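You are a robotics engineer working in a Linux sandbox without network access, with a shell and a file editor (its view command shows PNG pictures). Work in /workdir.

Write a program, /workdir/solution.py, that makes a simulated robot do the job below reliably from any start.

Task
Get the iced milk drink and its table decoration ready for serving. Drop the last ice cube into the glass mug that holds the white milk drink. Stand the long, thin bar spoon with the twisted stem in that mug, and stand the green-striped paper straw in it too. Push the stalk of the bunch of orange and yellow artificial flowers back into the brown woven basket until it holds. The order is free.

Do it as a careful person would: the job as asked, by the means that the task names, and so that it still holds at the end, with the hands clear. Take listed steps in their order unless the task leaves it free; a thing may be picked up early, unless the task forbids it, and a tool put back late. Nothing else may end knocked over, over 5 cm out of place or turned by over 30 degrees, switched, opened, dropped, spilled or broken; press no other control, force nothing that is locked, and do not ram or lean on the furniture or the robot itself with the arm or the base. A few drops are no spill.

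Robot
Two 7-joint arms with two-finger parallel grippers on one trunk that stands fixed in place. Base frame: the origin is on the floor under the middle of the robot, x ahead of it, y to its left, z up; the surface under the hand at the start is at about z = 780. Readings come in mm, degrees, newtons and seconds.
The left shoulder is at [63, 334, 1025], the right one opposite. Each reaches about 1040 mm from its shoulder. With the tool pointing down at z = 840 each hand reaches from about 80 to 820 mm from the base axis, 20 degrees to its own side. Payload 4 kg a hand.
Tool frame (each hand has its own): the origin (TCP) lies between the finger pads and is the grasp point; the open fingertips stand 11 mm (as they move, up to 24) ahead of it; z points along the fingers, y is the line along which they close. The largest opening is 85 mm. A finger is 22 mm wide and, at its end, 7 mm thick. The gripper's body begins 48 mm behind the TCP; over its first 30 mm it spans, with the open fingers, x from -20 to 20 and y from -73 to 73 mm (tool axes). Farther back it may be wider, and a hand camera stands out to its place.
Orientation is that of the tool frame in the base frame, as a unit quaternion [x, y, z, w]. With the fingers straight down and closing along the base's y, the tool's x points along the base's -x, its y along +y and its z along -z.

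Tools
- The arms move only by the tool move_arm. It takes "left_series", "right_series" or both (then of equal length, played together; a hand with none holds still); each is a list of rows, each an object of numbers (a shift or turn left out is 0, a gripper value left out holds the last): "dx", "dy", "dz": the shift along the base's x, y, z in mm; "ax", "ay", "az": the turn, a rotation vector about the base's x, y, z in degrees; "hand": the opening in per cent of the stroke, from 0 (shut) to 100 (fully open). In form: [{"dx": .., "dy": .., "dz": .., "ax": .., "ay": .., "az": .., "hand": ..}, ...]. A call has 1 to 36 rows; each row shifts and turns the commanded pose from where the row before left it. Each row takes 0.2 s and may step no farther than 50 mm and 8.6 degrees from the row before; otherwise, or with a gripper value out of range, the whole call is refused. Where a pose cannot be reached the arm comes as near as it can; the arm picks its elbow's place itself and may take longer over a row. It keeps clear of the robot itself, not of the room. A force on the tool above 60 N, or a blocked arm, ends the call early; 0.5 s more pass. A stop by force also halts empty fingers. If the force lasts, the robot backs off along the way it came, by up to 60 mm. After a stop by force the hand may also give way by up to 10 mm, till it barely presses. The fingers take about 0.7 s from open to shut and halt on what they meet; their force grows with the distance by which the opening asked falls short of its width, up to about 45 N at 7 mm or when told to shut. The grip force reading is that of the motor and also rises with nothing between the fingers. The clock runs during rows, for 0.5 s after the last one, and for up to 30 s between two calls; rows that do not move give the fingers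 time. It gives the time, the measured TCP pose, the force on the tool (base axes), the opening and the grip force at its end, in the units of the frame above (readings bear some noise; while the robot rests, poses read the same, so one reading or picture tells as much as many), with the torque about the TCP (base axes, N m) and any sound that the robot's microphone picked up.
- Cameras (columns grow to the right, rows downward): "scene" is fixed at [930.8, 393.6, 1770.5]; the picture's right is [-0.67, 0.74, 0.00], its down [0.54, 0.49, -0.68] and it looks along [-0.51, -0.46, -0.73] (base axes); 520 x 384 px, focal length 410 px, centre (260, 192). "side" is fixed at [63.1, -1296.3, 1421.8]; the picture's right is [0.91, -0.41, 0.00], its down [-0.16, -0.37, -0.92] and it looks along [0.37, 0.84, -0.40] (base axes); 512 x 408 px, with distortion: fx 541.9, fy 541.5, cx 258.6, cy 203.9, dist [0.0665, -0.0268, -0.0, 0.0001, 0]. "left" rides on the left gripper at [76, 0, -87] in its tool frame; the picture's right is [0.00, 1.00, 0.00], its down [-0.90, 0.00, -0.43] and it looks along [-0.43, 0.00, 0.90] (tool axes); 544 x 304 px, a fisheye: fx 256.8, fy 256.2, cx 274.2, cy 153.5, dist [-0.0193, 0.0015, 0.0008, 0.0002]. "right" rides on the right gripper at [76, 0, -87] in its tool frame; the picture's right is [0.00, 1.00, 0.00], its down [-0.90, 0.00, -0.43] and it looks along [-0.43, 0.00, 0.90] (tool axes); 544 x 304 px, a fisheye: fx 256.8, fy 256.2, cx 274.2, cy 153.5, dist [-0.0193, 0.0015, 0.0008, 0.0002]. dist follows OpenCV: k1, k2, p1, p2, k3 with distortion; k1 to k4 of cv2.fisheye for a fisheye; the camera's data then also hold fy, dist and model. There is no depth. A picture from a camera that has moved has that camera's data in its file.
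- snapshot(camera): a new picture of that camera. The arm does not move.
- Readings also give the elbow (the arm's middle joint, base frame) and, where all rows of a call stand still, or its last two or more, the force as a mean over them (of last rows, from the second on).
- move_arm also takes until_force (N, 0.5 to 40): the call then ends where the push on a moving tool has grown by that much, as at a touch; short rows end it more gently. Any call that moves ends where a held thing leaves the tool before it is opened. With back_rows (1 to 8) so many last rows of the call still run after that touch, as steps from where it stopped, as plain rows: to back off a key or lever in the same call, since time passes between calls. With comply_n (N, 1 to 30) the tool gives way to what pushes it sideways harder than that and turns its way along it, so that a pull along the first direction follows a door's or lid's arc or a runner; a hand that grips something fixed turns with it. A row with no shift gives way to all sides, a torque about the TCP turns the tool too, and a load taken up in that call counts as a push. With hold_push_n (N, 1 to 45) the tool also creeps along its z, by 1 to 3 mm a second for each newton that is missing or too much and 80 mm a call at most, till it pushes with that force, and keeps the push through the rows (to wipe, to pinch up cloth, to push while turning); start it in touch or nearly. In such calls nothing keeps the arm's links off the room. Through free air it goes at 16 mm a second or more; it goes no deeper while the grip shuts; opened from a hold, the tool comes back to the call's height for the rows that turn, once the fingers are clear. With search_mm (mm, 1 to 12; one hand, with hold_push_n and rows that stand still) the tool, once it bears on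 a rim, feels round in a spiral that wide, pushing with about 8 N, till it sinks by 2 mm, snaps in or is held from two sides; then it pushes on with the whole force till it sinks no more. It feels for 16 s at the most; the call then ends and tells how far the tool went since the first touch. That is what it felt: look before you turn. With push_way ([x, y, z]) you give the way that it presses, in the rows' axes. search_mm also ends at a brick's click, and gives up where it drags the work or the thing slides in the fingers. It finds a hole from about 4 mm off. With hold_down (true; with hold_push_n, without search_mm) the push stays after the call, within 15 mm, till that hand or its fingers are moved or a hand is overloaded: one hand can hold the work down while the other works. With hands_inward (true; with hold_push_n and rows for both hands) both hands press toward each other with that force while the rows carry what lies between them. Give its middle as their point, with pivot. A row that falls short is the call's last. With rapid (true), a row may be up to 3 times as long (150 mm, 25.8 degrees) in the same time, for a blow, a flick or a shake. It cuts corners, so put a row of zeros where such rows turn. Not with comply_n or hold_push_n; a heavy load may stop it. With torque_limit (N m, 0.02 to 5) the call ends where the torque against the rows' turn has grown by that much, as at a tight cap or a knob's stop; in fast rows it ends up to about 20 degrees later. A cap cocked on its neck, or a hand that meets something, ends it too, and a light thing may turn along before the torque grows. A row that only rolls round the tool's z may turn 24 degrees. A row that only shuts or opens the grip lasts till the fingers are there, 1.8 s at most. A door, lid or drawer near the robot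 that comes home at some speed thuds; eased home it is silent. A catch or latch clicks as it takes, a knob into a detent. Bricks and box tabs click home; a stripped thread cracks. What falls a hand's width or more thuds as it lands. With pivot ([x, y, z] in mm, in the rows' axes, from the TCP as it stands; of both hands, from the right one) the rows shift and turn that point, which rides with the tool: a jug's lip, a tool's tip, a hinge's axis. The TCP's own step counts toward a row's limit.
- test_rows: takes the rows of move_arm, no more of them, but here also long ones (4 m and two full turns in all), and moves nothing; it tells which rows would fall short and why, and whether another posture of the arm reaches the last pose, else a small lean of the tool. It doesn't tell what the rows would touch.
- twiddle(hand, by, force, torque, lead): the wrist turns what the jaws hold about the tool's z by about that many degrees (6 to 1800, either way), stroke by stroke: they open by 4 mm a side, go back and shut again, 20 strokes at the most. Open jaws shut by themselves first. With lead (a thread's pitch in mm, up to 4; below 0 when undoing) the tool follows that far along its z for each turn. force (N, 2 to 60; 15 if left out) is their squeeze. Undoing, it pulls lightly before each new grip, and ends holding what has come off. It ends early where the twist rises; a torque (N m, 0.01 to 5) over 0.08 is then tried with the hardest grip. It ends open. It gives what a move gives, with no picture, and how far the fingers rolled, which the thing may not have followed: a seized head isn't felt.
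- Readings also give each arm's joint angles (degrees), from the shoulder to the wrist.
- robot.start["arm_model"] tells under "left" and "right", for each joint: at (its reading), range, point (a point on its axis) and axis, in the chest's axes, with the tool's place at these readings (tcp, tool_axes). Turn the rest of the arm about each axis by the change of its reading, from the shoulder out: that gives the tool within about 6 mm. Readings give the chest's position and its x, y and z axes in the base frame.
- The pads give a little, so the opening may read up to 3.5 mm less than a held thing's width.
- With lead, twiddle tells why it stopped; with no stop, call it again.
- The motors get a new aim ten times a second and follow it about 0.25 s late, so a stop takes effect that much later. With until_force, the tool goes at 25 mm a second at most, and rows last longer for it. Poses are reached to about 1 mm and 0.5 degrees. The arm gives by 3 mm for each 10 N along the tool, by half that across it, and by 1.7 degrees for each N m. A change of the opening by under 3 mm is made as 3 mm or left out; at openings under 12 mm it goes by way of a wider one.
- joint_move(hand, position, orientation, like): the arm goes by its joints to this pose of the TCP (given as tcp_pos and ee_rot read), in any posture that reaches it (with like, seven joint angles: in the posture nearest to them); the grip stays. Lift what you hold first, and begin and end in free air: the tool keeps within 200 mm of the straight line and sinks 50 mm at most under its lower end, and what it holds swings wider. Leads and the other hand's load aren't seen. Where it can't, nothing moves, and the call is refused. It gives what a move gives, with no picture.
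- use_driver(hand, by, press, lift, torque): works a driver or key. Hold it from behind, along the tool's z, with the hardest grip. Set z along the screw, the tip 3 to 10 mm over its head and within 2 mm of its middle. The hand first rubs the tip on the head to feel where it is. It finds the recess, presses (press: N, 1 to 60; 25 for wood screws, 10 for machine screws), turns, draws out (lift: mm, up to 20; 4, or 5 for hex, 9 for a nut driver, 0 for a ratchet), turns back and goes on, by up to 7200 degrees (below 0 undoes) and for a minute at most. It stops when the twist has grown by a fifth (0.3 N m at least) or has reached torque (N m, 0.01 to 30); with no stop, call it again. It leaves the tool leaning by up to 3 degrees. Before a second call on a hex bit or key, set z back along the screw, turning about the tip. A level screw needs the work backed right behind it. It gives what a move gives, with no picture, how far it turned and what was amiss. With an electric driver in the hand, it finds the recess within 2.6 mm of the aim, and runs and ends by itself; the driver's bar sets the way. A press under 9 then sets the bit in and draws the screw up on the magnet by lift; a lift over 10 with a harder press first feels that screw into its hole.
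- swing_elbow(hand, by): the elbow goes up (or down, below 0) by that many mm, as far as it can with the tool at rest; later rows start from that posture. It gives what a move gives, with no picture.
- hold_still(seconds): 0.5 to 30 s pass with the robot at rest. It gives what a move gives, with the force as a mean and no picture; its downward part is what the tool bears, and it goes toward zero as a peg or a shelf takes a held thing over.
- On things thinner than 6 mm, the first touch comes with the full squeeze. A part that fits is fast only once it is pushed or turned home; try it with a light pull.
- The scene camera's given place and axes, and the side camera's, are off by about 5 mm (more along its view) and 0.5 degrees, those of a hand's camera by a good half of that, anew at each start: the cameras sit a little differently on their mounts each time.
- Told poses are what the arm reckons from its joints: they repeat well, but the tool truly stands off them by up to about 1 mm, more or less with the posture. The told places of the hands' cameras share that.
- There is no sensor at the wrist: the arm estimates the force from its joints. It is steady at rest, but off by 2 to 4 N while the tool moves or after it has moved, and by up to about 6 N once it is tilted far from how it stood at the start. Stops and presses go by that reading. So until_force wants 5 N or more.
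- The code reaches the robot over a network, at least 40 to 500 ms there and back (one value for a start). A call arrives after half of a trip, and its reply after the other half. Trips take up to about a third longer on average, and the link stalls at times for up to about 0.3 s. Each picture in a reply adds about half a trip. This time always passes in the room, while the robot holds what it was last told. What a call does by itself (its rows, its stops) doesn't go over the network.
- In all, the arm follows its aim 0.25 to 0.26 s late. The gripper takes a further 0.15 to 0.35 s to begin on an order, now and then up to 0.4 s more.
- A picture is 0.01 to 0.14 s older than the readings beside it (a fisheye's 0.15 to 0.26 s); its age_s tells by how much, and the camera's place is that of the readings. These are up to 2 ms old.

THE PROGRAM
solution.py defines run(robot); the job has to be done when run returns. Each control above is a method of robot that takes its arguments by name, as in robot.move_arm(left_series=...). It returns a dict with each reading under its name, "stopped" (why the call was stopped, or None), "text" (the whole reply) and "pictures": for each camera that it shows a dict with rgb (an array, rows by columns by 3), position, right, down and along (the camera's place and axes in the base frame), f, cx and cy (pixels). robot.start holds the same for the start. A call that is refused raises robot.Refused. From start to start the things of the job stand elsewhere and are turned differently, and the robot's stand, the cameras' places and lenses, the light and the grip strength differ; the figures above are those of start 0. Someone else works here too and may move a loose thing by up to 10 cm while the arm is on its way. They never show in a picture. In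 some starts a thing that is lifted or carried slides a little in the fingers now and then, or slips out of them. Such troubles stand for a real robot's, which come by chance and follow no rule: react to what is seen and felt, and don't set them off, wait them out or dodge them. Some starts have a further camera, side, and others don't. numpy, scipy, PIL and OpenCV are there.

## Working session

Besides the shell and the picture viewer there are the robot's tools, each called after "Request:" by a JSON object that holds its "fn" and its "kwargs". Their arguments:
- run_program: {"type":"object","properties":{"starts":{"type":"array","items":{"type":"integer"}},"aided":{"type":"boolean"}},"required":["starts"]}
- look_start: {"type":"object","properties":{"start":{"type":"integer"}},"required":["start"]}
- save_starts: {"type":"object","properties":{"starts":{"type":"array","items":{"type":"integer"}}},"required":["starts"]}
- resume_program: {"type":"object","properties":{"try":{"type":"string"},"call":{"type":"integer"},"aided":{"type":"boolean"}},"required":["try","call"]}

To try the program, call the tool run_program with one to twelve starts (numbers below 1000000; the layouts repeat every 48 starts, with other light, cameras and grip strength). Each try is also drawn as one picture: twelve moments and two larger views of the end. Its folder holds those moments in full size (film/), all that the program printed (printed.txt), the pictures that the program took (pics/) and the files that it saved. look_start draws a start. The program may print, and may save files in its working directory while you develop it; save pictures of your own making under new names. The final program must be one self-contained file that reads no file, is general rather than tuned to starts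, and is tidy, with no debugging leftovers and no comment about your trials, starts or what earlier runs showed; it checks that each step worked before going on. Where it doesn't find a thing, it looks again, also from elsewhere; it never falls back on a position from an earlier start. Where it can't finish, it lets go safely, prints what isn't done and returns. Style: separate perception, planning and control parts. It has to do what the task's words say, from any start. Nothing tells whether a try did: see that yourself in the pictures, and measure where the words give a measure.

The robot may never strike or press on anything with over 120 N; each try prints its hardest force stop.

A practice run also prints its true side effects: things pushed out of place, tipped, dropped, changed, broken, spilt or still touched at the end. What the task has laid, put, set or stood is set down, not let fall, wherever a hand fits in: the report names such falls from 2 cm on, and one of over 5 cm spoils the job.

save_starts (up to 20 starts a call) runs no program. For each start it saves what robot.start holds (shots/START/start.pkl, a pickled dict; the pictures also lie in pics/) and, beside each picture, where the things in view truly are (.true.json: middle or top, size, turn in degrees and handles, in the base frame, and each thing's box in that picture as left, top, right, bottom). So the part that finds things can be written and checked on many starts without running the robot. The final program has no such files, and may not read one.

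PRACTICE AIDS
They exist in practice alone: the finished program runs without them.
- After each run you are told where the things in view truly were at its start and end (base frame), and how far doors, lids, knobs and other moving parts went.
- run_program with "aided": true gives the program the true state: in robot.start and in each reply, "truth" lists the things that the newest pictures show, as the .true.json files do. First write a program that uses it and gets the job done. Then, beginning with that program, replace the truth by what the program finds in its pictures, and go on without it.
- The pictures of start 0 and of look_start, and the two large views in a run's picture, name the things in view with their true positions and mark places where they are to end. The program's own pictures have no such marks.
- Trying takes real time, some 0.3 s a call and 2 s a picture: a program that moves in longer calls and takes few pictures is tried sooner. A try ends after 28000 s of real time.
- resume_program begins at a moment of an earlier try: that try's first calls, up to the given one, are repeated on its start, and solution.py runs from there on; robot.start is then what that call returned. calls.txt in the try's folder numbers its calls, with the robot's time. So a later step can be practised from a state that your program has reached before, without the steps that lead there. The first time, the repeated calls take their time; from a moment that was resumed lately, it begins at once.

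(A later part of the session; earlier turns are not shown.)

```bash
cd /workdir; cat src/a_head.py src/c_task.py
```

```text
"""Serve the iced milk drink: ice cube, straw and bar spoon into the mug, flowers into the basket.

Lengths are in mm, angles in degrees, forces in N; places are in the robot's base frame.
The file has four parts: geometry, perception, planning and control, followed by the job itself.
"""
import itertools
import math
from contextlib import contextmanager, suppress
from dataclasses import dataclass, field
from functools import cached_property, partial

import cv2
import numpy as np
from scipy import ndimage, optimize
from scipy.spatial.transform import Rotation

TABLE = 780.0
UP = np.array([0.0, 0.0, 1.0])
NOTHING = np.zeros((0, 4))
HANDS = ("left", "right")
CAMERA_AT = np.array([76.0, 0.0, -87.0])
CAMERA_PITCH = 25.5

ICE_SIDE, ICE_HEIGHT = 25.0, 22.0
BOWL_RADIUS, BOWL_RIM, BOWL_FLOOR = 65.0, TABLE + 36, TABLE + 5
MUG_RADIUS, MUG_RIM, MUG_FLOOR = 44.0, TABLE + 132, TABLE + 11
MILK_RADIUS, MILK_LEVEL = 36.5, TABLE + 65
BASKET_RADIUS, BASKET_RIM, FOAM_LEVEL, HOLE_RADIUS = 42.0, TABLE + 93, TABLE + 62, 5.0
STICK_LENGTH, STICK_LEVEL = {"straw": 197.0, "spoon": 290.0}, TABLE + 3
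STRAW_WIDTH = 6.0
STALK_RADIUS, STALK_LENGTH, STALK_HOLD = 4.25, 50.0, 39.0


class Trouble(Exception):
    """A step did not work out; the message says what was seen or felt."""


class Unreachable(Trouble):
    """An arm cannot get to any of the poses offered to it."""


class Missing(Trouble):
    """A thing is not found anywhere on the table."""


def other_hand(hand):
    return HANDS[1 - HANDS.index(hand)]


# ======================================================================================
# Geometry
# ======================================================================================

def unit(v):
    v = np.asarray(v, float)
    return v / np.linalg.norm(v, axis=-1, keepdims=True)


def norm(v):
    return np.linalg.norm(v, axis=-1)


def heading(azimuth, rise=0.0):
    """Unit vector with this compass direction and this angle above the horizontal."""
    a, e = math.radians(azimuth), math.radians(rise)
    return np.array([math.cos(a) * math.cos(e), math.sin(a) * math.cos(e), math.sin(e)])


def azimuth_of(v):
    return math.degrees(math.atan2(v[1], v[0]))


def angle_between(a, b):
    return math.degrees(math.acos(np.clip(unit(a) @ unit(b), -1, 1)))


def at_height(p, z):
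    return np.array([p[0], p[1], z])


def turn(axis, degrees):
    return Rotation.from_rotvec(unit(axis) * degrees, degrees=True).as_matrix()


def swing(a, b):
    """The least rotation that takes direction a to direction b."""
    return Rotation.align_vectors([b], [a])[0].as_matrix()


def frame(z, x):
    """Rotation matrix with this z axis, and its x axis as near to x as it can be."""
    z, x = unit(z), np.asarray(x, float)
    x = unit(x - z * (x @ z))
    return np.column_stack([x, np.cross(z, x), z])


@dataclass
class Pose:
    p: np.ndarray
    R: np.ndarray = field(default_factory=lambda: np.eye(3))

    @staticmethod
    def placing(local, point, R):
        """The pose with orientation R that puts a point given in tool axes at a place in the room."""
        return Pose(np.asarray(point, float) - R @ np.asarray(local, float), R)

    @staticmethod
    def looking(eye, target, top):
        """The pose that puts the hand camera at eye, aimed at target, the picture's top toward top."""
        return Pose.placing(CAMERA_AT, eye, frame(target - eye, top) @ turn([0, 1, 0], CAMERA_PITCH))

    def to_room(self, local):
        return np.asarray(local, float) @ self.R.T + self.p

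    def to_tool(self, point):
        return (np.asarray(point, float) - self.p) @ self.R

    def __mul__(self, local):
        return Pose(self.to_room(local.p), self.R @ local.R)

    def __getitem__(self, index):
        """One or some of many poses that are kept as stacks."""
        return Pose(self.p[index], self.R[index])

    def inverse(self):
        return Pose(-self.p @ self.R, self.R.T)

    @property
    def z(self):
        return self.R[:, 2]

    def shifted(self, by):
        return Pose(self.p + by, self.R)

    def turned(self, R, about):
        return Pose(about + R @ (self.p - about), R @ self.R)

    def steps_to(self, goal, shift, angle):
        """Evenly spaced poses after this one up to goal, no farther apart than shift and angle."""
        vector = Rotation.from_matrix(goal.R @ self.R.T).as_rotvec()
        count = max(1, math.ceil(norm(goal.p - self.p) / shift), math.ceil(math.degrees(norm(vector)) / angle))
        return [Pose(self.p + (goal.p - self.p) * t, Rotation.from_rotvec(vector * t).as_matrix() @ self.R)
                for t in np.arange(1, count + 1) / count]


@dataclass
class Hold:
    """How a part is taken: the opening on the way in, the widths that tell it is held, its depth along the fingers,
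    and whether a look from close by improves the aim (blooms right before the lens do not)."""
    opening: float
    widths: tuple
    depth: float
    look_closely: bool = True


HOLDS = {"ice": Hold(38, (18, 36), 14), "bunch": Hold(22, (5, 12), 19, False), "crown": Hold(46, (15, 41), 17),
         "spoon": Hold(28, (2, 9), 21.3), "straw": Hold(28, (3.5, 8), 21.3)}
STICK_HOLD = {"straw": 168.0, "spoon": 212.0}
STALK_SLANT, STALK_LEAN, STALK_RAISED = 15.0, 10.0, 4.0
LIFT = 200.0


def side_of(hand):
    return 1 if hand == "left" else -1


def shape_of(name, pose):
    """Balls that cover a thing."""
    if name == "mug":
        body = [[0, 0, -depth, 53 - depth / 9] for depth in (35, 60, 85, 110)] + [[72, 0, -35, 24], [72, 0, -70, 24]]
        balls = np.vstack([body, ring_balls(33, -8, 18)])
    elif name == "basket":
        balls = np.vstack([ring_balls(25, -5, 30), ring_balls(39, 21, 14)])
    elif name == "bunch":
        balls = BLOOMS + [0, 0, 0, 3]
    elif name in STICK_LENGTH:
        balls = rod_balls([0, 0, 0], [0, 0, STICK_LENGTH[name]], 8)
        balls[:, 3] += stands(pose) * balls[:, 2] / 20
    else:
        balls = np.array([[0, 0, 0, 15]], float)
    return carried(balls, pose)


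def rest_poses(hand):
    place = np.array([330, 500 * side_of(hand), TABLE + 370])
    return [(0, [Pose(place, frame(-UP, heading(azimuth)))]) for azimuth in range(0, 360, 90)]


def survey_poses(hand):
    """Poses from which one hand's camera sees its half of the table, each turned another way."""
    side = side_of(hand)
    spots = [(430, 380, 450, 75), (760, 260, 450, 0), (430, 160, 450, -75), (450, 290, 310, 180)]
    eyes = [(np.array([x, y * side, TABLE + height]), heading(top * side)) for x, y, height, top in spots]
    return [Pose.looking(eye, eye - UP, top) for eye, top in eyes]


def search_spots(last_seen):
    """Where to look for a thing: where it was last, then all over the table, the nearest spots first."""
    spots = list(Sheet(WORKTOP[0] + 130, WORKTOP[1] - 200, 220).at(TABLE).reshape(-1, 3))
    if last_seen is None:
        return spots
    return [at_height(last_seen, TABLE)] + sorted(spots, key=lambda spot: norm(spot - last_seen))


def watch_poses(target, azimuths, rises, distance, rolls=(0, 90, 180, 270)):
    """Options that aim a hand's camera at the target; the first of the rises is the best."""
    options = []
    for azimuth, rise, roll in itertools.product(azimuths, rises, rolls):
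        out = heading(azimuth, rise)
        pose = Pose.looking(target + out * distance, target, turn(out, roll) @ heading(azimuth, rise + 90))
        options.append((abs(rise - rises[0]), [pose]))
    return options


def shunning(options, missed):
    """The options, made dearer the more they hold the hand like one of the poses in which it has missed."""
    def likeness(a, b):
        return max(0, 1 - math.degrees(Rotation.from_matrix(a.R.T @ b.R).magnitude()) / 30)

    return [(cost + 60 * sum(likeness(poses[0], miss) for miss in missed), poses) for cost, poses in options]


def ice_grasps(ice):
    """Options (hover, near, grip, raised, hover) that take the cube by two faces, best by those away from the bowl's
    wall, and with a hand that does not lean far over that wall."""
    options = []
    for quarter, tilt, top in itertools.product(range(4), (0, 12, 24, 34, 45, 56), (1, -1)):
        azimuth = azimuth_of(ice.R[:, 0]) + 90 * quarter
        R = frame(heading(azimuth, tilt - 90), top * heading(azimuth))
        grip = Pose.placing([0, 0, HOLDS["ice"].depth], ice.p + UP * (3 + tilt / 12), R)
        near = grip.shifted(-grip.z * 60)
        hover = near.shifted(UP * 135)
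        cost = tilt + 150 * (quarter % 2) + (quarter > 0) * 15 * max(0, tilt - 34)
        options.append((cost, [hover, near, grip, grip.shifted(UP * 45), hover]))
    return options


def ice_drops(held, mug):
    """Options (hover, release) that hold the cube a little below the mug's rim."""
    options = []
    for azimuth, tilt in itertools.product(range(0, 360, 30), (0, 8, -8)):
        R = frame(heading(azimuth, tilt - 90), heading(azimuth))
        options.append((2 * abs(tilt), [Pose.placing(held.p, mug.p + UP * height, R) for height in (85, -25)]))
    return options


def reversed_stick(name, stick):
    return Pose(stick.to_room([0, 0, STICK_LENGTH[name]]), stick.R * [1, -1, -1])


def stick_grasps(name, stick):
    """Options (hover, near, grip, lifted) that pinch a lying stick near its upper end."""
    options = []
    for end in [stick] + ([reversed_stick(name, stick)] if name == "straw" else []):
        spot = end.to_room([0, 0, STICK_HOLD[name]])
        for top, tilt, roll in itertools.product((1, -1), (0, 10, -10), (0, 5, -5, 10, -10)):
            R = frame(-UP, top * end.z) @ turn([0, 1, 0], tilt) @ turn([1, 0, 0], roll)
            grip = Pose.placing([0, 0, HOLDS[name].depth], spot + UP * (abs(tilt) / 6 + roll ** 2 / 60), R)
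            options.append((35 * (1 - top) + 12 * abs(tilt) + 10 * abs(roll),
                            [grip.shifted(UP * height) for height in (LIFT, 55, 0, LIFT)]))
    return options


def leaning(held, azimuth, lean):
    """The tool's orientation that lets a held rod lean so far to azimuth, away from the hand."""
    return frame(heading(azimuth, 90 - lean), heading(azimuth)) @ frame(held.z, UP).T


def stick_entries(name, held, shoulder, mug, neighbour):
    """Options (hover, in the mouth, on the bottom, back, away) that stand a held stick in the mug, leaning away from
    the hand. The spoon goes in the middle; the straw goes beside it and leans the same way, so they do not cross."""
    lean, behind, asides = {"spoon": (22, 22, (0,)), "straw": (17, 15, (20, -20))}[name]
    best = azimuth_of(neighbour.z) if neighbour else azimuth_of(mug.p - shoulder) + 45
    options = []
    for extra, aside in itertools.product(range(-96, 97, 12), asides):
        spots = [(-5, 0.8 * aside, 45), (3 - behind, aside, -60), (-behind, aside, MUG_FLOOR + 1 - MUG_RIM)]
        feet = Pose(mug.p, turn(UP, best + extra)).to_room(spots)
        poses = [Pose.placing(held.p, foot, leaning(held, best + extra, lean)) for foot in feet]
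        back = poses[-1].shifted(-poses[-1].z * 75)
        options.append((abs(extra) * (3 if neighbour else 1), poses + [back, Pose(at_height(back.p, TABLE + 340), back.R)]))
    return options


def stalk_grasps(bunch):
    """Options (hover, near, grip, lifted) that take the stalk crosswise, with the camera toward the blooms: best
    where the hand is clear of them, and the camera sees past them to the stalk's tip."""
    options, balls = [], hand_balls(HOLDS["bunch"].opening)
    for around in range(-180, 180, 10):
        out = heading(around)
        R = frame(-turn(np.cross(out, UP), STALK_SLANT) @ out, UP)
        grip = Pose.placing([0, 0, HOLDS["bunch"].depth], UP * STALK_HOLD, R)
        near = grip.shifted(43 * out - 25 * UP)
        hand = clearance(carried(balls, grip), BLOOMS)
        sight = clearance(rod_balls(grip.to_room(CAMERA_AT), out * 10, 0), BLOOMS)
        grip, near = bunch * grip, bunch * near
        if grip.z[2] < -0.15 and (grip.to_room(balls[:, :3])[:, 2] - balls[:, 3]).min() > TABLE + 2:
            cost = 12 * max(0, 5 - hand) + 20 * np.clip(10 - sight, 0, 5) + 20 * (1 + grip.z[2])
            options.append((cost, [near.shifted(UP * 160), near, grip, grip.shifted(UP * LIFT)]))
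    return options


def stalk_entry(hole, held, azimuth, ahead, height, lean=STALK_LEAN):
    """The pose that holds the stalk, leaning to azimuth, with its tip so far ahead of and above the hole."""
    return Pose.placing(held.p, hole + heading(azimuth) * ahead + UP * height, leaning(held, azimuth, lean))


def stalk_exit(pose):
    """The way (back, away) of a hand that has let go of the stalk: out from under the blooms, then up."""
    back = pose.shifted(-pose.z * 130 + UP * 10)
    return [back, back.shifted(UP * 140)]


def stalk_entries(held, shoulder, basket):
    """Options (hover, close, in, raised, back, away) that bring the stalk to the basket, leaning away from the arm."""
    toward, options = azimuth_of(basket.p - shoulder), []
    for extra in range(-45, 46, 5):
        spots = ((-20, 125), (8, 24), (3, -10), (3, -5.5, STALK_RAISED))
        poses = [stalk_entry(basket.p, held, toward + extra, *spot) for spot in spots]
        options.append((3 * abs(extra + 20 * np.sign(shoulder[1])), poses + stalk_exit(poses[-1])))
    return options


def crown_grasps(bunch):
    """Options (hover, near, pinch) that take the topmost berry ball of a bunch that stands: best from above, and with
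    the fingers closing across the row of high blooms in which it stands."""
    row, options = bunch.R @ heading(CROWN_ROW), []
    for azimuth, pitch in itertools.product(range(-180, 180, 12), (88, 70, 55, 45, 36)):
        R = frame(heading(azimuth, -pitch), heading(azimuth, 90 - pitch))
        pinch = Pose.placing([-3 * R[2, 0], 0, HOLDS["crown"].depth], bunch.to_room(CROWN), R)
        askew = max(0, abs(angle_between(R[:, 1], row) - 90) - 25)
        options.append(((88 - pitch) / 2 + 1.2 * askew,
                        [pinch.shifted(-pinch.z * 90 + UP * 25), pinch.shifted(-pinch.z * 50), pinch]))
    return options


def put_backs(name, origin, held):
    """Options (hover, slant, down, back, away) that set a held thing down where it was taken from. They come in
    slantwise from its far end, so that the table turns it back if it has swung down between the pads."""
    middle, options = middle_of(name, origin), []
    for yaw in range(-180, 180, 30) if name == "bunch" else (0,):
        down = (origin.turned(turn(UP, yaw), middle) * held.inverse()).shifted(UP)
        far = 0.6 * at_height(middle - down.p, 0)
        back = down.shifted(-down.z * 60 - 0.7 * far)
        if down.z[2] < -0.1:
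            options.append((abs(yaw), [down.shifted(UP * LIFT + far), down.shifted(UP * 55 + far), down, back,
                                       back.shifted(UP * 140)]))
    return options
```

```bash
cd /workdir; cat src/c_plan.py src/b_z.py
```

```text
# ======================================================================================
# Planning
# ======================================================================================

class Arm:
    """Kinematics of one arm; every method takes many postures at once."""

    def __init__(self, model, chest, chest_axes):
        self.at = np.radians(model["at"])
        self.low, self.high = np.array(model["range"]).T
        self.points = np.array(model["point"] + [model["tcp"]]) @ chest_axes + chest
        self.axes = unit(np.array(model["axis"]) @ chest_axes)
        self.tool = (np.array(model["tool_axes"]) @ chest_axes).T
        self.skews = [np.cross(np.eye(3), axis) for axis in self.axes]
        self.shoulder = self.points[1]

    def chain(self, q):
        """Places of the joints and the TCP, the joints' axes, and the tool's orientation."""
        q = np.radians(np.atleast_2d(q)) - self.at
        sines, versines = np.sin(q)[..., None, None], 1 - np.cos(q)[..., None, None]
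        rotation, points, axes = np.eye(3), [np.tile(self.points[0], (len(q), 1))], []
        for j, skew in enumerate(self.skews):
            rotation = rotation @ (np.eye(3) + sines[:, j] * skew + versines[:, j] * (skew @ skew))
            axes.append(rotation @ self.axes[j])
            points.append(points[-1] + rotation @ (self.points[j + 1] - self.points[j]))
        return np.stack(points, 1), np.stack(axes, 1), rotation @ self.tool

    def pose(self, q):
        points, _, tool = self.chain(q)
        return Pose(points[0, -1], tool[0])

    def solve(self, p, R, q, rounds, margin):
        """Least joint motion from each posture to its pose, and whether the pose was reached."""
        for i in range(rounds + 1):
            points, axes, tool = self.chain(q)
            twist = Rotation.from_matrix(R @ tool.transpose(0, 2, 1)).as_rotvec()
            miss = np.hstack([(p - points[:, -1]) / 300, twist])
            if i == rounds:
                return q, norm(miss) < 0.004
            jacobian_t = np.concatenate([np.cross(axes, points[:, -1:] - points[:, :-1]) / 300, axes], 2)
            damping = (1e-4 + 0.05 * norm(miss) ** 2)[:, None, None] * np.eye(6)
            step = jacobian_t @ np.linalg.solve(jacobian_t.transpose(0, 2, 1) @ jacobian_t + damping, miss[..., None])
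            q = np.clip(q + np.degrees(step[..., 0]), self.low + margin, self.high - margin)

    def slack(self, q):
        """Distance to the nearest joint limit, or to a straight elbow."""
        return np.minimum(np.minimum(q - self.low, self.high - q).min(-1), np.abs(q[..., 3]) - 8)


def hand_balls(opening):
    """Balls (x, y, z, radius in tool axes) that cover the hand, its camera and the wrist."""
    side = opening / 2
    pairs = [(0, side + 3, 11, 12), (0, side + 6, -10, 14), (0, side + 12, -32, 22), (0, side / 3 + 41, -64, 23),
             (58, 28, -160, 24)]
    singles = [(0, 0, -80, 40), (0, 0, -120, 44), (0, 0, -165, 48), (0, 0, -215, 48), (0, 0, -265, 48),
               (84, 0, -100, 23), (55, 0, -118, 16), (-42, 0, -105, 27)]
    return np.array(pairs + [(x, -y, z, r) for x, y, z, r in pairs] + singles, float)


def rod_balls(a, b, radius):
    """Balls along the line from a to b."""
    count = max(2, math.ceil(norm(np.subtract(b, a)) / max(radius, 15)) + 1)
    return np.column_stack([np.linspace(a, b, count), np.full(count, radius)])


def ring_balls(radius, z, size):
    return np.column_stack([ring(radius, z, 12), np.full(12, size)])


def carried(balls, pose):
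    return np.column_stack([pose.to_room(balls[:, :3]), balls[:, 3]])


def clearance(balls, others):
    return (norm(balls[:, None, :3] - others[:, :3]) - balls[:, None, 3] - others[:, 3]).min()


@dataclass
class Room:
    """What one arm has to keep clear of, and what it carries. Only a cruising arm keeps clear of its target."""
    other_arm: np.ndarray
    things: np.ndarray
    target: np.ndarray
    load: np.ndarray
    opening: float


class Planner:
    """Chooses postures and finds ways between them."""

    CRUISE = TABLE + 160
    UNSEEN = TABLE + 80
    STAND = TABLE - 35
    CEILING = TABLE + 680
    FARTHEST = 1060.0
    LINK_RADIUS = 55.0
    POST_RADIUS = 35.0
    WEIGHTS = np.array([1.0, 1.0, 0.7, 0.7, 0.6, 0.6, 0.5])

    def __init__(self, start):
        chest, axes = np.array(start["chest position"]), np.array(start["chest axes"])
        self.arms = {hand: Arm(start["arm_model"][hand], chest, axes) for hand in HANDS}
        self.random = np.random.default_rng(0)

    def balls(self, hand, q, opening=85.0, load=NOTHING):
        """Centres and radii of the balls of the links, the hand and the load, and how many are of the links."""
        points, _, tool = self.arms[hand].chain(q)
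        shoulder, elbow, wrist = points[:, 1:2], points[:, 3:4], points[:, 5:6]
        links = np.concatenate([shoulder + (elbow - shoulder) * np.linspace(0, 1, 7)[:, None],
                                elbow + (wrist - elbow) * np.linspace(0.2, 1, 5)[:, None]], 1)
        local = np.vstack([hand_balls(opening), load])
        held = local[:, :3] @ tool.transpose(0, 2, 1) + points[:, -1:]
        radii = np.concatenate([np.full(links.shape[1], self.LINK_RADIUS), local[:, 3]])
        return np.concatenate([links, held], 1), radii, links.shape[1]

    def column(self, hand):
        shoulder = self.arms[hand].shoulder
        return rod_balls(at_height(shoulder, self.STAND), shoulder, self.LINK_RADIUS)

    def whole_arm(self, hand, q, opening=85.0, load=NOTHING):
        centres, radii, _ = self.balls(hand, q, opening, load)
        return np.vstack([np.column_stack([centres[0], radii]), self.column(hand)])

    def gap(self, hand, q, room, cruising):
        """Least free space of each posture; only a cruising hand has to stay above all that stands on the table."""
        centres, radii, links = self.balls(hand, q, room.opening, room.load)
        lowest, over_table = centres[..., 2] - radii, centres[..., 0] + radii > 200
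        floor = np.full(len(radii), self.CRUISE if cruising else self.UNSEEN)
        if not cruising:
            floor[links:] = np.where(np.vstack([hand_balls(0), room.load])[:, 2] > -200, -np.inf, self.UNSEEN - 20)

        def apart(part, balls):
            if not len(balls):
                return np.full(len(centres), np.inf)
            offsets = centres[:, part, None] - balls[..., :3]
            return (norm(offsets) - radii[part, None] - balls[..., 3]).min((1, 2))

        upper_arm = np.concatenate([centres[:, None, :6], np.full((len(centres), 1, 6, 1), self.LINK_RADIUS)], -1)
        return np.min([(lowest - np.where(over_table, floor, self.STAND + 20)).min(1),
                       self.CEILING - centres[:, links, 2],
                       (self.FARTHEST - centres[..., 0] - radii).min(1) + (0 if cruising else 100),
                       (norm(centres[..., :2]) - radii - self.POST_RADIUS).min(1) - 25,
                       apart(slice(None), room.other_arm) - (30 if cruising else 5),
                       (apart(slice(None), np.vstack([room.things, room.target])) if cruising
                        else apart(slice(len(radii) - len(room.load)), room.things) / 2),
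                       apart(slice(links - 2, None), self.column(hand)) - 20,
                       apart(slice(links, None), upper_arm) - 15], 0)

    def follow(self, hand, q, paths, room):
        """Least joint slack and least free space when each posture is led along its list of poses by rows."""
        arm, length = self.arms[hand], max(map(len, paths))
        slack, gap = arm.slack(q), np.full(len(q), np.inf)
        for i in range(length):
            poses = [path[min(i, len(path) - 1)] for path in paths]
            q, reached = arm.solve(np.array([s.p for s in poses]), np.array([s.R for s in poses]), q, 4, 0)
            slack = np.where(reached, np.minimum(slack, arm.slack(q)), -1)
            gap = np.minimum(gap, self.gap(hand, q, room, False))
        return q, slack, gap

    def choose(self, hand, q_now, options, room, tries=600):
        """Ranks (option, posture) pairs. An option is (cost, poses): the arm cruises to the first pose and goes
        through the others by rows."""
        if not options:
            return []
        arm = self.arms[hand]
        each = max(6, tries // len(options))
        index = np.repeat(np.arange(len(options)), each)
        seeds = self.random.uniform(arm.low + 15, arm.high - 15, (len(index), 7))
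        seeds[::each] = q_now
        seeds[1::each] = q_now + self.random.normal(0, 25, (len(options), 7))
        first = [poses[0] for _, poses in options]
        q, reached = arm.solve(np.array([s.p for s in first])[index], np.array([s.R for s in first])[index],
                               seeds, 30, 4)
        q, index = q[reached], index[reached]
        if len(q):
            clear = self.gap(hand, q, room, True) > 0
            q, index = q[clear], index[clear]
        if not len(q):
            return []
        paths = {i: self.rows_of(options[i][1]) for i in set(index)}
        _, slack, gap = self.follow(hand, q, [paths[i] for i in index], room)
        elbow = arm.chain(q)[0][:, 3, 2]
        cost = (np.array([options[i][0] for i in index]) + 0.25 * norm((q - q_now) * self.WEIGHTS)
                + 4 * np.maximum(0, 18 - slack) + 3 * np.maximum(0, 25 - gap) + 0.1 * np.maximum(0, 1200 - elbow))
        return [(index[k], q[k], cost[k]) for k in np.argsort(cost) if slack[k] > 2 and gap[k] > 0]

    @staticmethod
    def rows_of(poses):
        return poses[:1] + [step for a, b in zip(poses, poses[1:]) for step in a.steps_to(b, 30, 8)]

    def route(self, hand, start, goal, room):
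        """Postures between which the joints can turn evenly without touching anything, or None."""
        arm = self.arms[hand]
        least = min(0.0, self.gap(hand, start, room, True)[0] - 1)

        def free(a, b):
            count = int(np.abs(b - a).max() / 3) + 2
            return self.gap(hand, np.linspace(a, b, count), room, True).min() >= least

        if free(start, goal):
            return [start, goal]
        trees = [[start], [goal]]
        parents = [[None], [None]]

        def grow(side, target):
            near = int(np.argmin(norm((np.array(trees[side]) - target) * self.WEIGHTS)))
            way = target - trees[side][near]
            new = trees[side][near] + way * min(1, 40 / max(norm(way), 1e-6))
            if not free(trees[side][near], new):
                return None
            trees[side].append(new)
            parents[side].append(near)
            return new

        def branch(side):
            nodes, i = [], len(trees[side]) - 1
            while i is not None:
                nodes.append(trees[side][i])
                i = parents[side][i]
            return nodes

        for i in range(400):
            target = start + (goal - start) * self.random.random() + self.random.normal(0, 20 + i / 5, 7)
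            new = grow(i % 2, np.clip(target, arm.low + 5, arm.high - 5))
            met = new
            while met is not None:
                met = grow(1 - i % 2, new)
                if met is not None and np.allclose(met, new):
                    return self.shortened(branch(0)[::-1] + branch(1)[1:], free)
        return None

    @staticmethod
    def shortened(path, free):
        short, i = [path[0]], 0
        while i < len(path) - 1:
            i = next(j for j in range(len(path) - 1, i, -1) if j == i + 1 or free(path[i], path[j]))
            short.append(path[i])
        return short

    def hops(self, hand, path):
        """Cuts a route into pieces over which the tool stays near its straight line."""
        arm, cut = self.arms[hand], []

        def split(a, b):
            track = arm.chain(np.linspace(a, b, 9))[0][:, -1]
            if np.abs(b - a).max() > 60 or norm(track - np.linspace(track[0], track[-1], 9)).max() > 35:
                split(a, (a + b) / 2)
                split((a + b) / 2, b)
            else:
                cut.append(b)

        for a, b in zip(path, path[1:]):
            split(a, b)
        return cut


# The bunch: the origin is the stalk's tip, z runs along the stalk; its parts are balls (x, y, z, radius)

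BUNCH_PARTS = {
    "orange": [(55, -26, 106, 9), (70, -33, 107, 8), (73, -17, 105, 10), (57, -12, 105, 10), (48, 7, 99, 7),
               (83, 14, 80, 5), (91, 20, 90, 4), (72, 20, 84, 8), (85, 26, 87, 5), (74, 30, 87, 7), (39, 19, 101, 7),
               (15, 18, 94, 13), (34, 64, 89, 7), (25, 58, 100, 8), (23, 72, 80, 8), (11, 68, 89, 9),
               (-11, 56, 94, 14), (-10, 46, 115, 7), (-25, 55, 95, 13), (-26, 47, 111, 9), (-57, 29, 116, 8),
               (-64, 12, 103, 13)],
    "yellow": [(17.4, -8.5, 139.3, 11), (-58, -11, 105, 9), (-21, -43, 111, 4), (42, -14, 115, 8.5), (38, 3, 109, 7),
               (27, 3, 134, 7), (38, 13, 118, 9), (30, 17, 133, 6), (15, 11, 133, 10), (-40, 37, 128, 9)],
    "leaf": [(-25, -8, 91, 15), (-47, -16, 93, 11), (-11, -35, 102, 13), (-10, -48, 104, 9), (5, -26, 97, 16),
             (22, -28, 95, 11), (6, 1, 77, 19), (77, 15, 97, 4), (63, 16, 92, 7), (37, 20, 86, 14), (12, 49, 97, 9),
             (9, 37, 94, 10), (-14, 37, 100, 12), (-27, 40, 87, 18), (-21, 19, 84, 17), (-46, 9, 107, 10),
             (-50, 9, 93, 19)] + [(0, 0, z, STALK_RADIUS) for z in np.arange(4, STALK_LENGTH + 4, 6.5)]}
BUNCH = np.vstack(list(BUNCH_PARTS.values()))
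BLOOMS = BUNCH[BUNCH[:, 2] > STALK_LENGTH + 10]
BUNCH_MIDDLE = np.array([5.0, 12.0, 100.0])
CROWN, CROWN_ROW = np.array(BUNCH_PARTS["yellow"][0][:3]), -30.0


class Flowers:
    """The orange, yellow and green of one view around a place, to be compared with the balls of the bunch."""

    COLOURS = np.repeat(np.float32([[0.75, 0.1, 0], [0, 0.8, 0.15], [0, 0, 0.9]]),
                        [len(balls) for balls in BUNCH_PARTS.values()], 0)

    def __init__(self, view, place, pitch):
        self.eye, self.pitch = view.eye.p, pitch
        distance = norm(place - self.eye)
        step, half = view.focal[0] * pitch / max(distance, 120), view.focal[0] * math.asin(min(1, 135 / distance))
        low, high = np.clip(view.project(place) + [[-half], [half]], 0, view.rgb.shape[1::-1])
        self.rays = view.rays(Sheet(low, high, step).xy).astype(np.float32)
        self.seen, self.colours = view.sample(self.eye + self.rays, blur(view.flowers, step / 3))

    def painted(self, pose):
        centres = (pose.to_room(BUNCH[:, :3]) - self.eye).astype(np.float32)
        order = np.argsort(norm(centres))
        ahead = np.maximum(self.rays @ centres[order].T, 0)
        aside = np.sqrt(np.maximum((centres[order] ** 2).sum(1) - ahead ** 2, 0))
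        passing = np.clip(0.5 + (aside - np.float32(BUNCH[order, 3])) / (1.3 * self.pitch), 0, 1).cumprod(-1)
        return -np.diff(passing, prepend=np.float32(1)) @ self.COLOURS[order]

    def misfit(self, pose, smear):
        return blur((self.painted(pose) - self.colours) * self.seen[..., None], 0.1 + smear / self.pitch).ravel()

    def overlap(self, pose):
        painted, colours = (image * self.seen[..., None] for image in (self.painted(pose), self.colours))
        return np.array([2 * (painted * colours).sum(), (painted ** 2 + colours ** 2).sum() + 10])


def match_bunch(sights, guess, spread, smear):
    """Gauss-Newton fit of the bunch near a guess; gives the overlap (up to 1) and the pose."""
    def misfit(x):
        pose = varied(guess, x[None] @ spread)[0]
        return np.concatenate([sight.misfit(pose, smear) * (1 + smear / 4) for sight in sights] + [x])

    x, nudges = np.zeros(len(spread)), 0.7 / norm(spread)
    for _ in range(8):
        here = misfit(x)
        slopes = np.column_stack([misfit(x + nudge) - here for nudge in np.diag(nudges)]) / nudges
        x = x - 1.3 * np.linalg.solve(slopes.T @ slopes, slopes.T @ here)
    pose = varied(guess, x[None] @ spread)[0]
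    shared, total = sum(sight.overlap(pose) for sight in sights)
    return shared / total, pose


def sights_of(views, pose, pitch, count=3):
    """What the views show of the bunch that have most of it, and from nearest by."""
    middle = pose.to_room(BUNCH_MIDDLE)
    views = sorted(views, key=lambda view: view.sample(middle + ring(60))[0].mean() ** 2 / norm(middle - view.eye.p))
    return [Flowers(view, middle, pitch) for view in views[-count:]]


def bunch_spread(pose, views):
    """The changes by which the bunch varies: about its tip where it stands, on the table's level where it rests on
    its tip, else in every way. One view alone does not tell how high it is."""
    rise = 4 if len(views) > 1 else 0.02
    if stands(pose):
        return np.diag([4, 4, rise, 4, 4, 4])
    if pose.p[2] > TABLE + 15:
        return np.vstack([np.diag([15, 15, rise, 0, 0, 0])[:3], *(hinge(pose, 80, axis, 8) for axis in np.eye(3))])
    return np.vstack([np.diag([15, 15, 1, 0, 0, 0])[:3], hinge(pose, 80, UP, 10), hinge(pose, 0, pose.z, 8),
                      hinge(pose, 0, unit(np.cross(pose.z, UP)), 2)])


def follow_bunch(views, pose, least, spread=bunch_spread):
    """The bunch near a pose, if the views bear it out."""
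    for pitch, smear in ((6, 9), (3, 0)):
        score, pose = match_bunch(sights_of(views, pose, pitch), pose, spread(pose, views), smear)
    best_fit.fits = [(score, pose)]  # DEV
    return pose if score >= least else None


def resting_bunch(middle, azimuth, roll, rise=None):
    """The bunch on the table, its stalk rising so much to the blooms; if not given, it rests on the stalk's tip."""
    if rise is None:
        rise = np.degrees(np.arctan2(BLOOMS[:, 3] - BLOOMS[:, :3] @ heading(roll) - STALK_RADIUS, BLOOMS[:, 2])).max()
    R = frame(heading(azimuth, rise), UP) @ turn(UP, -roll)
    return Pose(at_height(middle - R @ BUNCH_MIDDLE, TABLE + (BUNCH[:, 3] - BUNCH[:, :3] @ R[2]).max() - 1), R)


def standing_bunch(middle, yaw):
    """The pose in which the bunch stands in the basket."""
    return Pose(at_height(middle - turn(UP, yaw) @ BUNCH_MIDDLE, FOAM_LEVEL - 36), turn(UP, yaw))


def find_bunch(views, around, expected):
    """The bunch is a heap of orange, yellow and green. It lies on the table, with its stalk down or up, or stands
    in the basket."""
    found = expected and follow_bunch(views, expected, 0.72)
    if found:
        return found
    rough = [Cue(name, [np.vstack([ring(20, 0, 6), ring(45, 0, 10)])], None, 0.3) for name in ("bloom", "leaf")]
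    angles, fits = range(0, 360, 30), []
    starts = [[resting_bunch(spot, azimuth, roll, rise) for azimuth in angles for roll in angles for rise in rises]
              for spot in likely_spots(views, rough, TABLE + 60, around, 2) for rises in ([None], [-5, -35, -65])]
    starts += [[standing_bunch(spot, yaw) for yaw in angles]
               for spot in likely_spots(views, rough, FOAM_LEVEL + 65, around, 1) if len(views) > 1]
    for guesses in starts:
        sights = sights_of(views, guesses[0], 9)
        guesses.sort(key=lambda pose: sum((sight.misfit(pose, 12) ** 2).sum() for sight in sights))
        fits += [match_bunch(sights, pose, bunch_spread(pose, views), 9) for pose in guesses[:6]]
    find_bunch.fits = sorted(fits, key=lambda fit: -fit[0])  # DEV
    _, pose = max(fits, key=lambda fit: fit[0], default=(0, None))
    return pose and follow_bunch(views, pose, 0.7)


def bunch_in_hand(view, held):
    """How the bunch sits in the hand that holds its stalk: it may swing and twist between the pads."""
    def spread(pose, _):
        return np.array([hinge(pose, STALK_HOLD, axis, 6) for axis in (view.tool.R[:, 1], pose.z)])

    found = follow_bunch([view], view.tool * held, 0.6, spread)
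    return found and view.tool.inverse() * found


FINDERS = {"mug": find_mug, "basket": find_basket, "ice": find_ice, "bunch": find_bunch,
           "spoon": partial(find_stick, "spoon"), "straw": partial(find_stick, "straw")}


def middle_of(name, pose):
    return pose.to_room(BUNCH_MIDDLE if name == "bunch" else [0, 0, STICK_LENGTH.get(name, 0) / 2])


def stands(pose):
    """Whether a stick or the bunch is about upright."""
    return pose.z[2] > 0.75
```

```bash
cd /workdir; ls dev runs | head -150; cat dev/devtools.py; cat dev/tips.py dev/seg.sh dev/brief.sh
```

```text
dev:
b.sh
base0.py
bdata.py
bfit.py
brief.sh
bshow.py
btrain.py
cam.py
crown.py
devtools.py
e1.py
e10.py
e11.py
e12.py
e13.py
e14.py
e15.py
e16.py
e17.py
e18.py
e19.py
e2.py
e20.py
e3.py
e4.py
e5.py
e6.py
e7.py
e8.py
e9.py
ed.py
ev.py
evall.sh
evb.py
evh.py
evheld.py
evs.py
evst.py
feet.py
fl.py
hull.py
hull2.py
kin.py
lay.py
load.py
mock.py
mockall.sh
mont.py
replan.py
scan.py
seg.sh
showlog.py
summ.py
t1.py
t10.py
t2.py
t3.py
t4.py
t5.py
t6.py
t7.py
t8.py
t9.py
tips.py
tr.py
why.py

runs:
004_start0
005_start0
006_start0
007_start0
008_start0
009_start0
010_start0
011_start0
012_start0
012_start1
012_start2
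012_start3
012_start4
013_start0
014_start0
015_start0
015_start1
015_start2
015_start3
015_start4
016_start2
017_start1
018_start1
019_start1
020_start1
021_start1
022_start1
023_start1
024_start1
025_start1
025_start13
026_start0
027_start1
028_start1
029_start1
030_start1
031_start1
032_start1
033_start1
034_start1
035_start1
036_start1
037_start1
038_start1
039_start1
040_start1
041_start1
042_start1
043_start1
044_start1
045_start1
046_start13
046_start2
047_start100
047_start101
047_start102
047_start103
047_start104
047_start105
047_start106
047_start107
047_start108
047_start109
047_start110
047_start111
048_start101
048_start103
049_start100
049_start101
049_start102
049_start103
050_start100
050_start101
050_start102
050_start103
050_start110
050_start143
051_start100
051_start102
051_start104
051_start105
import pickle, time, os
LOG=[]; TRACE=open('trace.txt','w') if not os.getcwd().endswith('workdir') else open('/dev/null','w')
def trace(*a):
    if a and isinstance(a[-1],dict) and 'clock' in a[-1]:
        r=a[-1]; h=a[1]
        extra=[l for l in r['text'].split('\n') if not l.startswith(('left_','right_','chest','clock','left joints','right joints'))]
        print(f"[{r['clock']:.1f}]",*[x for x in a[:-1] if x not in ('',{})],'p',r[h+'_tcp_pos'],'q',[round(x) for x in r[h+'_joint angles']],'F',r[h+'_wrist_force'],'w',r[h+'_width'],r[h+'_grip_force'],*extra,file=TRACE)
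    else: print('   ',*a,file=TRACE)
    TRACE.flush()
def truth(r):
    T={}
    for x in r.get('truth',[]):
        if 'centre' in x: T[x['name']]=x
        else: T[x['name']+'_top']=x
    return T
def record(bot,view,reply,hand,tag):
    view.truth=truth(reply); bot.last=view; trace('view',len(LOG),hand,tag)
    LOG.append(dict(tag=tag,hand=hand,picture=reply['pictures'][hand],tool=(view.tool.p,view.tool.R),opening=view.opening,truth=view.truth,mount=bot.mounting[hand].error.copy(),
       reading={k:v for k,v in bot.reading.items() if k not in ('text','truth','pictures')}))
def save_log(): pickle.dump(LOG,open('log.pkl','wb'))
def variant():
    n=int(open('/workdir/tmp/variant').read()); open('/workdir/tmp/variant','w').write(str(n+1)); return n
NAMES={'ice':'ice cube','mug':'glass mug_top','basket':'woven flower basket','bunch':'artificial flower bunch','straw':'paper straw','spoon':'bar spoon','bowl':'glass ice bowl'}
FC=np.array([11.2,10.8,75.])
def flower_near(t,guess):
    """pose of the bunch that agrees with centre, yaw, tilt, nearest to the guess"""
    def pose(x): return Rotation.from_rotvec(x).as_matrix()@guess.R
    def res(x):
        R=pose(x); ax=R@turn(UP,102.5)[:,0]
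        return np.r_[(azimuth_of(ax)-t['yaw']+180)%360-180,angle_between(R[:,2],UP)-t['tilt'],np.degrees(x)*.2]
    R=pose(optimize.least_squares(res,np.zeros(3)+1e-4).x)
    return Pose(np.array(t['centre'])-R@FC,R)
def flower_rest(t):
    c=np.array(t['centre']); best=None
    for up in np.arange(-180,180,1.):
        a=heading(0,90-t['tilt']); u0=unit(UP-a*(UP@a)); u=turn(a,-up)@u0; F=np.column_stack([u,np.cross(a,u),a])
        x=turn(a,102.5)@u; y=np.cross(a,x); ext=(133*abs(x[2])+173*abs(y[2])+150*a[2])/2
        e=abs(784+(F@FC)[2]-c[2])+0.3*abs(ext-(t['foot_top_z'][1]-c[2]))+(0 if -70<up<15 else .7)
        if best is None or e<best[0]: best=(e,up,turn(UP,t['yaw']-azimuth_of(x))@F)
    return Pose(c-best[2]@FC,best[2])
def true_pose(name,T,near=None):
    t=T.get(NAMES[name])
    if t is None: return None
    if name=='mug': return Pose(at_height(t['top'],MUG_RIM))
    c=np.array(t['centre'],float)
    if name=='basket': return Pose(at_height(c,FOAM_LEVEL))
    if name=='bowl': return Pose(at_height(c,BOWL_RIM))
    if name=='ice':
        y=t['yaw']
        if near is not None: y0=azimuth_of(near.R[:,0]); y=y0+(y-y0+45)%90-45
        return Pose(c,turn(UP,y))
    if name=='bunch':
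        if c[2]>875 and near is not None: return flower_near(t,near)
        return flower_rest(t)
    d=-heading(t['yaw'])
    if name=='straw' and near is not None and d@near.z<0: d=-d
    return Pose(at_height(c,783)-d*STICK_LENGTH[name]/2,frame(d,UP))
def true_find(name,views,near):
    for v in views[::-1]:
        p=true_pose(name,v.truth,near)
        if p is not None: return p
    if name=='mug' and near is not None: print('mug not in truth'); return near
def judged(name,views,found):
    fits=getattr(best_fit,'fits',[]); s=' '.join('%.2f'%f[0] for f in fits[:6]); e=''
    t=next((v.truth[NAMES[name]] for v in views[::-1] if NAMES[name] in getattr(v,'truth',{})),None)
    if t is not None:
        c=np.array(t['top'] if name=='mug' else t['centre'],float)
        if found: e=(found.to_room(FC) if name=='bunch' else middle_of(name,found))-c; e='err '+str(np.round(e[:2] if name in('mug','basket') else e,1))+(' BIG' if norm(e[:2])>7 else '')
        else: e='true '+str(c)
    trace('FOUND' if found else 'NOTFOUND',name,found and np.round(middle_of(name,found)),e,'scores',s)
    if LOG: LOG[-1].setdefault('found',[]).append((name,len(views),found and (found.p,found.R)))
"""tips.py GLOB [lo hi]: true stalk tip against the hole"""
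exec(open('/workdir/dev/load.py').read())
for d in sorted(glob.glob('/workdir/runs/'+sys.argv[1])):
    L=pickle.load(open(d+'/log.pkl','rb')); B=None; print(d[14:])
    for k,e in enumerate(L):
        B=e['truth'].get(NAMES['basket'],B); t=e['truth'].get(NAMES['bunch'])
        if len(sys.argv)>2 and not int(sys.argv[2])<=k<=int(sys.argv[3]): continue
        if not t or t['centre'][1]>100 or t['centre'][2]>925: continue
        if e['tag'] in('entered','handover') : g=Pose(np.zeros(3),swing(UP,heading(azimuth_of(e['tool'][1][:,2]),90-t['tilt']))@turn(UP,t['yaw']-102.5))
        elif 'g' not in dir(): continue
        b=flower_near(t,g)
        if e['tag'] not in('hover hole','near bunch'): print(' ',k,e['hand'][0],e['tag'][:10].ljust(10),'c',t['centre'],'tilt',t['tilt'],'yaw',t['yaw'],'c-hole',np.round(np.array(t['centre'])-turn(UP,t['yaw']-102.5)@FC-at_height(B['centre'],FOAM_LEVEL)),'tip',np.round(b.p-at_height(B['centre'],FOAM_LEVEL)),'basket',B['centre'],B.get('tilt'),'*' if NAMES['basket'] in e['truth'] else '')
seg () 
{ 
    n=$(grep -n "$2" runs/$1/trace.txt | sed -n "${5:-1}p" | cut -d: -f1);
    sed -n "$((n-$3)),$((n+$4))p" runs/$1/trace.txt | sed -E 's/ q \[[^]]*\]//; s/; the commanded.*//; s/\{.until_force.: /u/; s/rows //' | cut -c1-130
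}
#!/bin/bash
# brief.sh RUNPREFIX : one block a start
for d in /workdir/runs/$1*; do echo "== $(basename $d)"; grep -E "TROUBLE|NOTFOUND|BIG|short|pressed|left the tool" $d/trace.txt | sed -E 's/ q \[[^]]*\]//; s/ F \[.*(heard: thud)? ?stopped.*left the tool.*/ SLIP/; s/^ +//; s/short (-?[0-9.]+).*/sh\1/; s/pressed to (\S+) (\S+).*/pr\1\2/; s/scores (\S+).*/\1/' | cut -c1-100 | tr '\n' ';' | cut -c1-${2:-700}; echo; done
```

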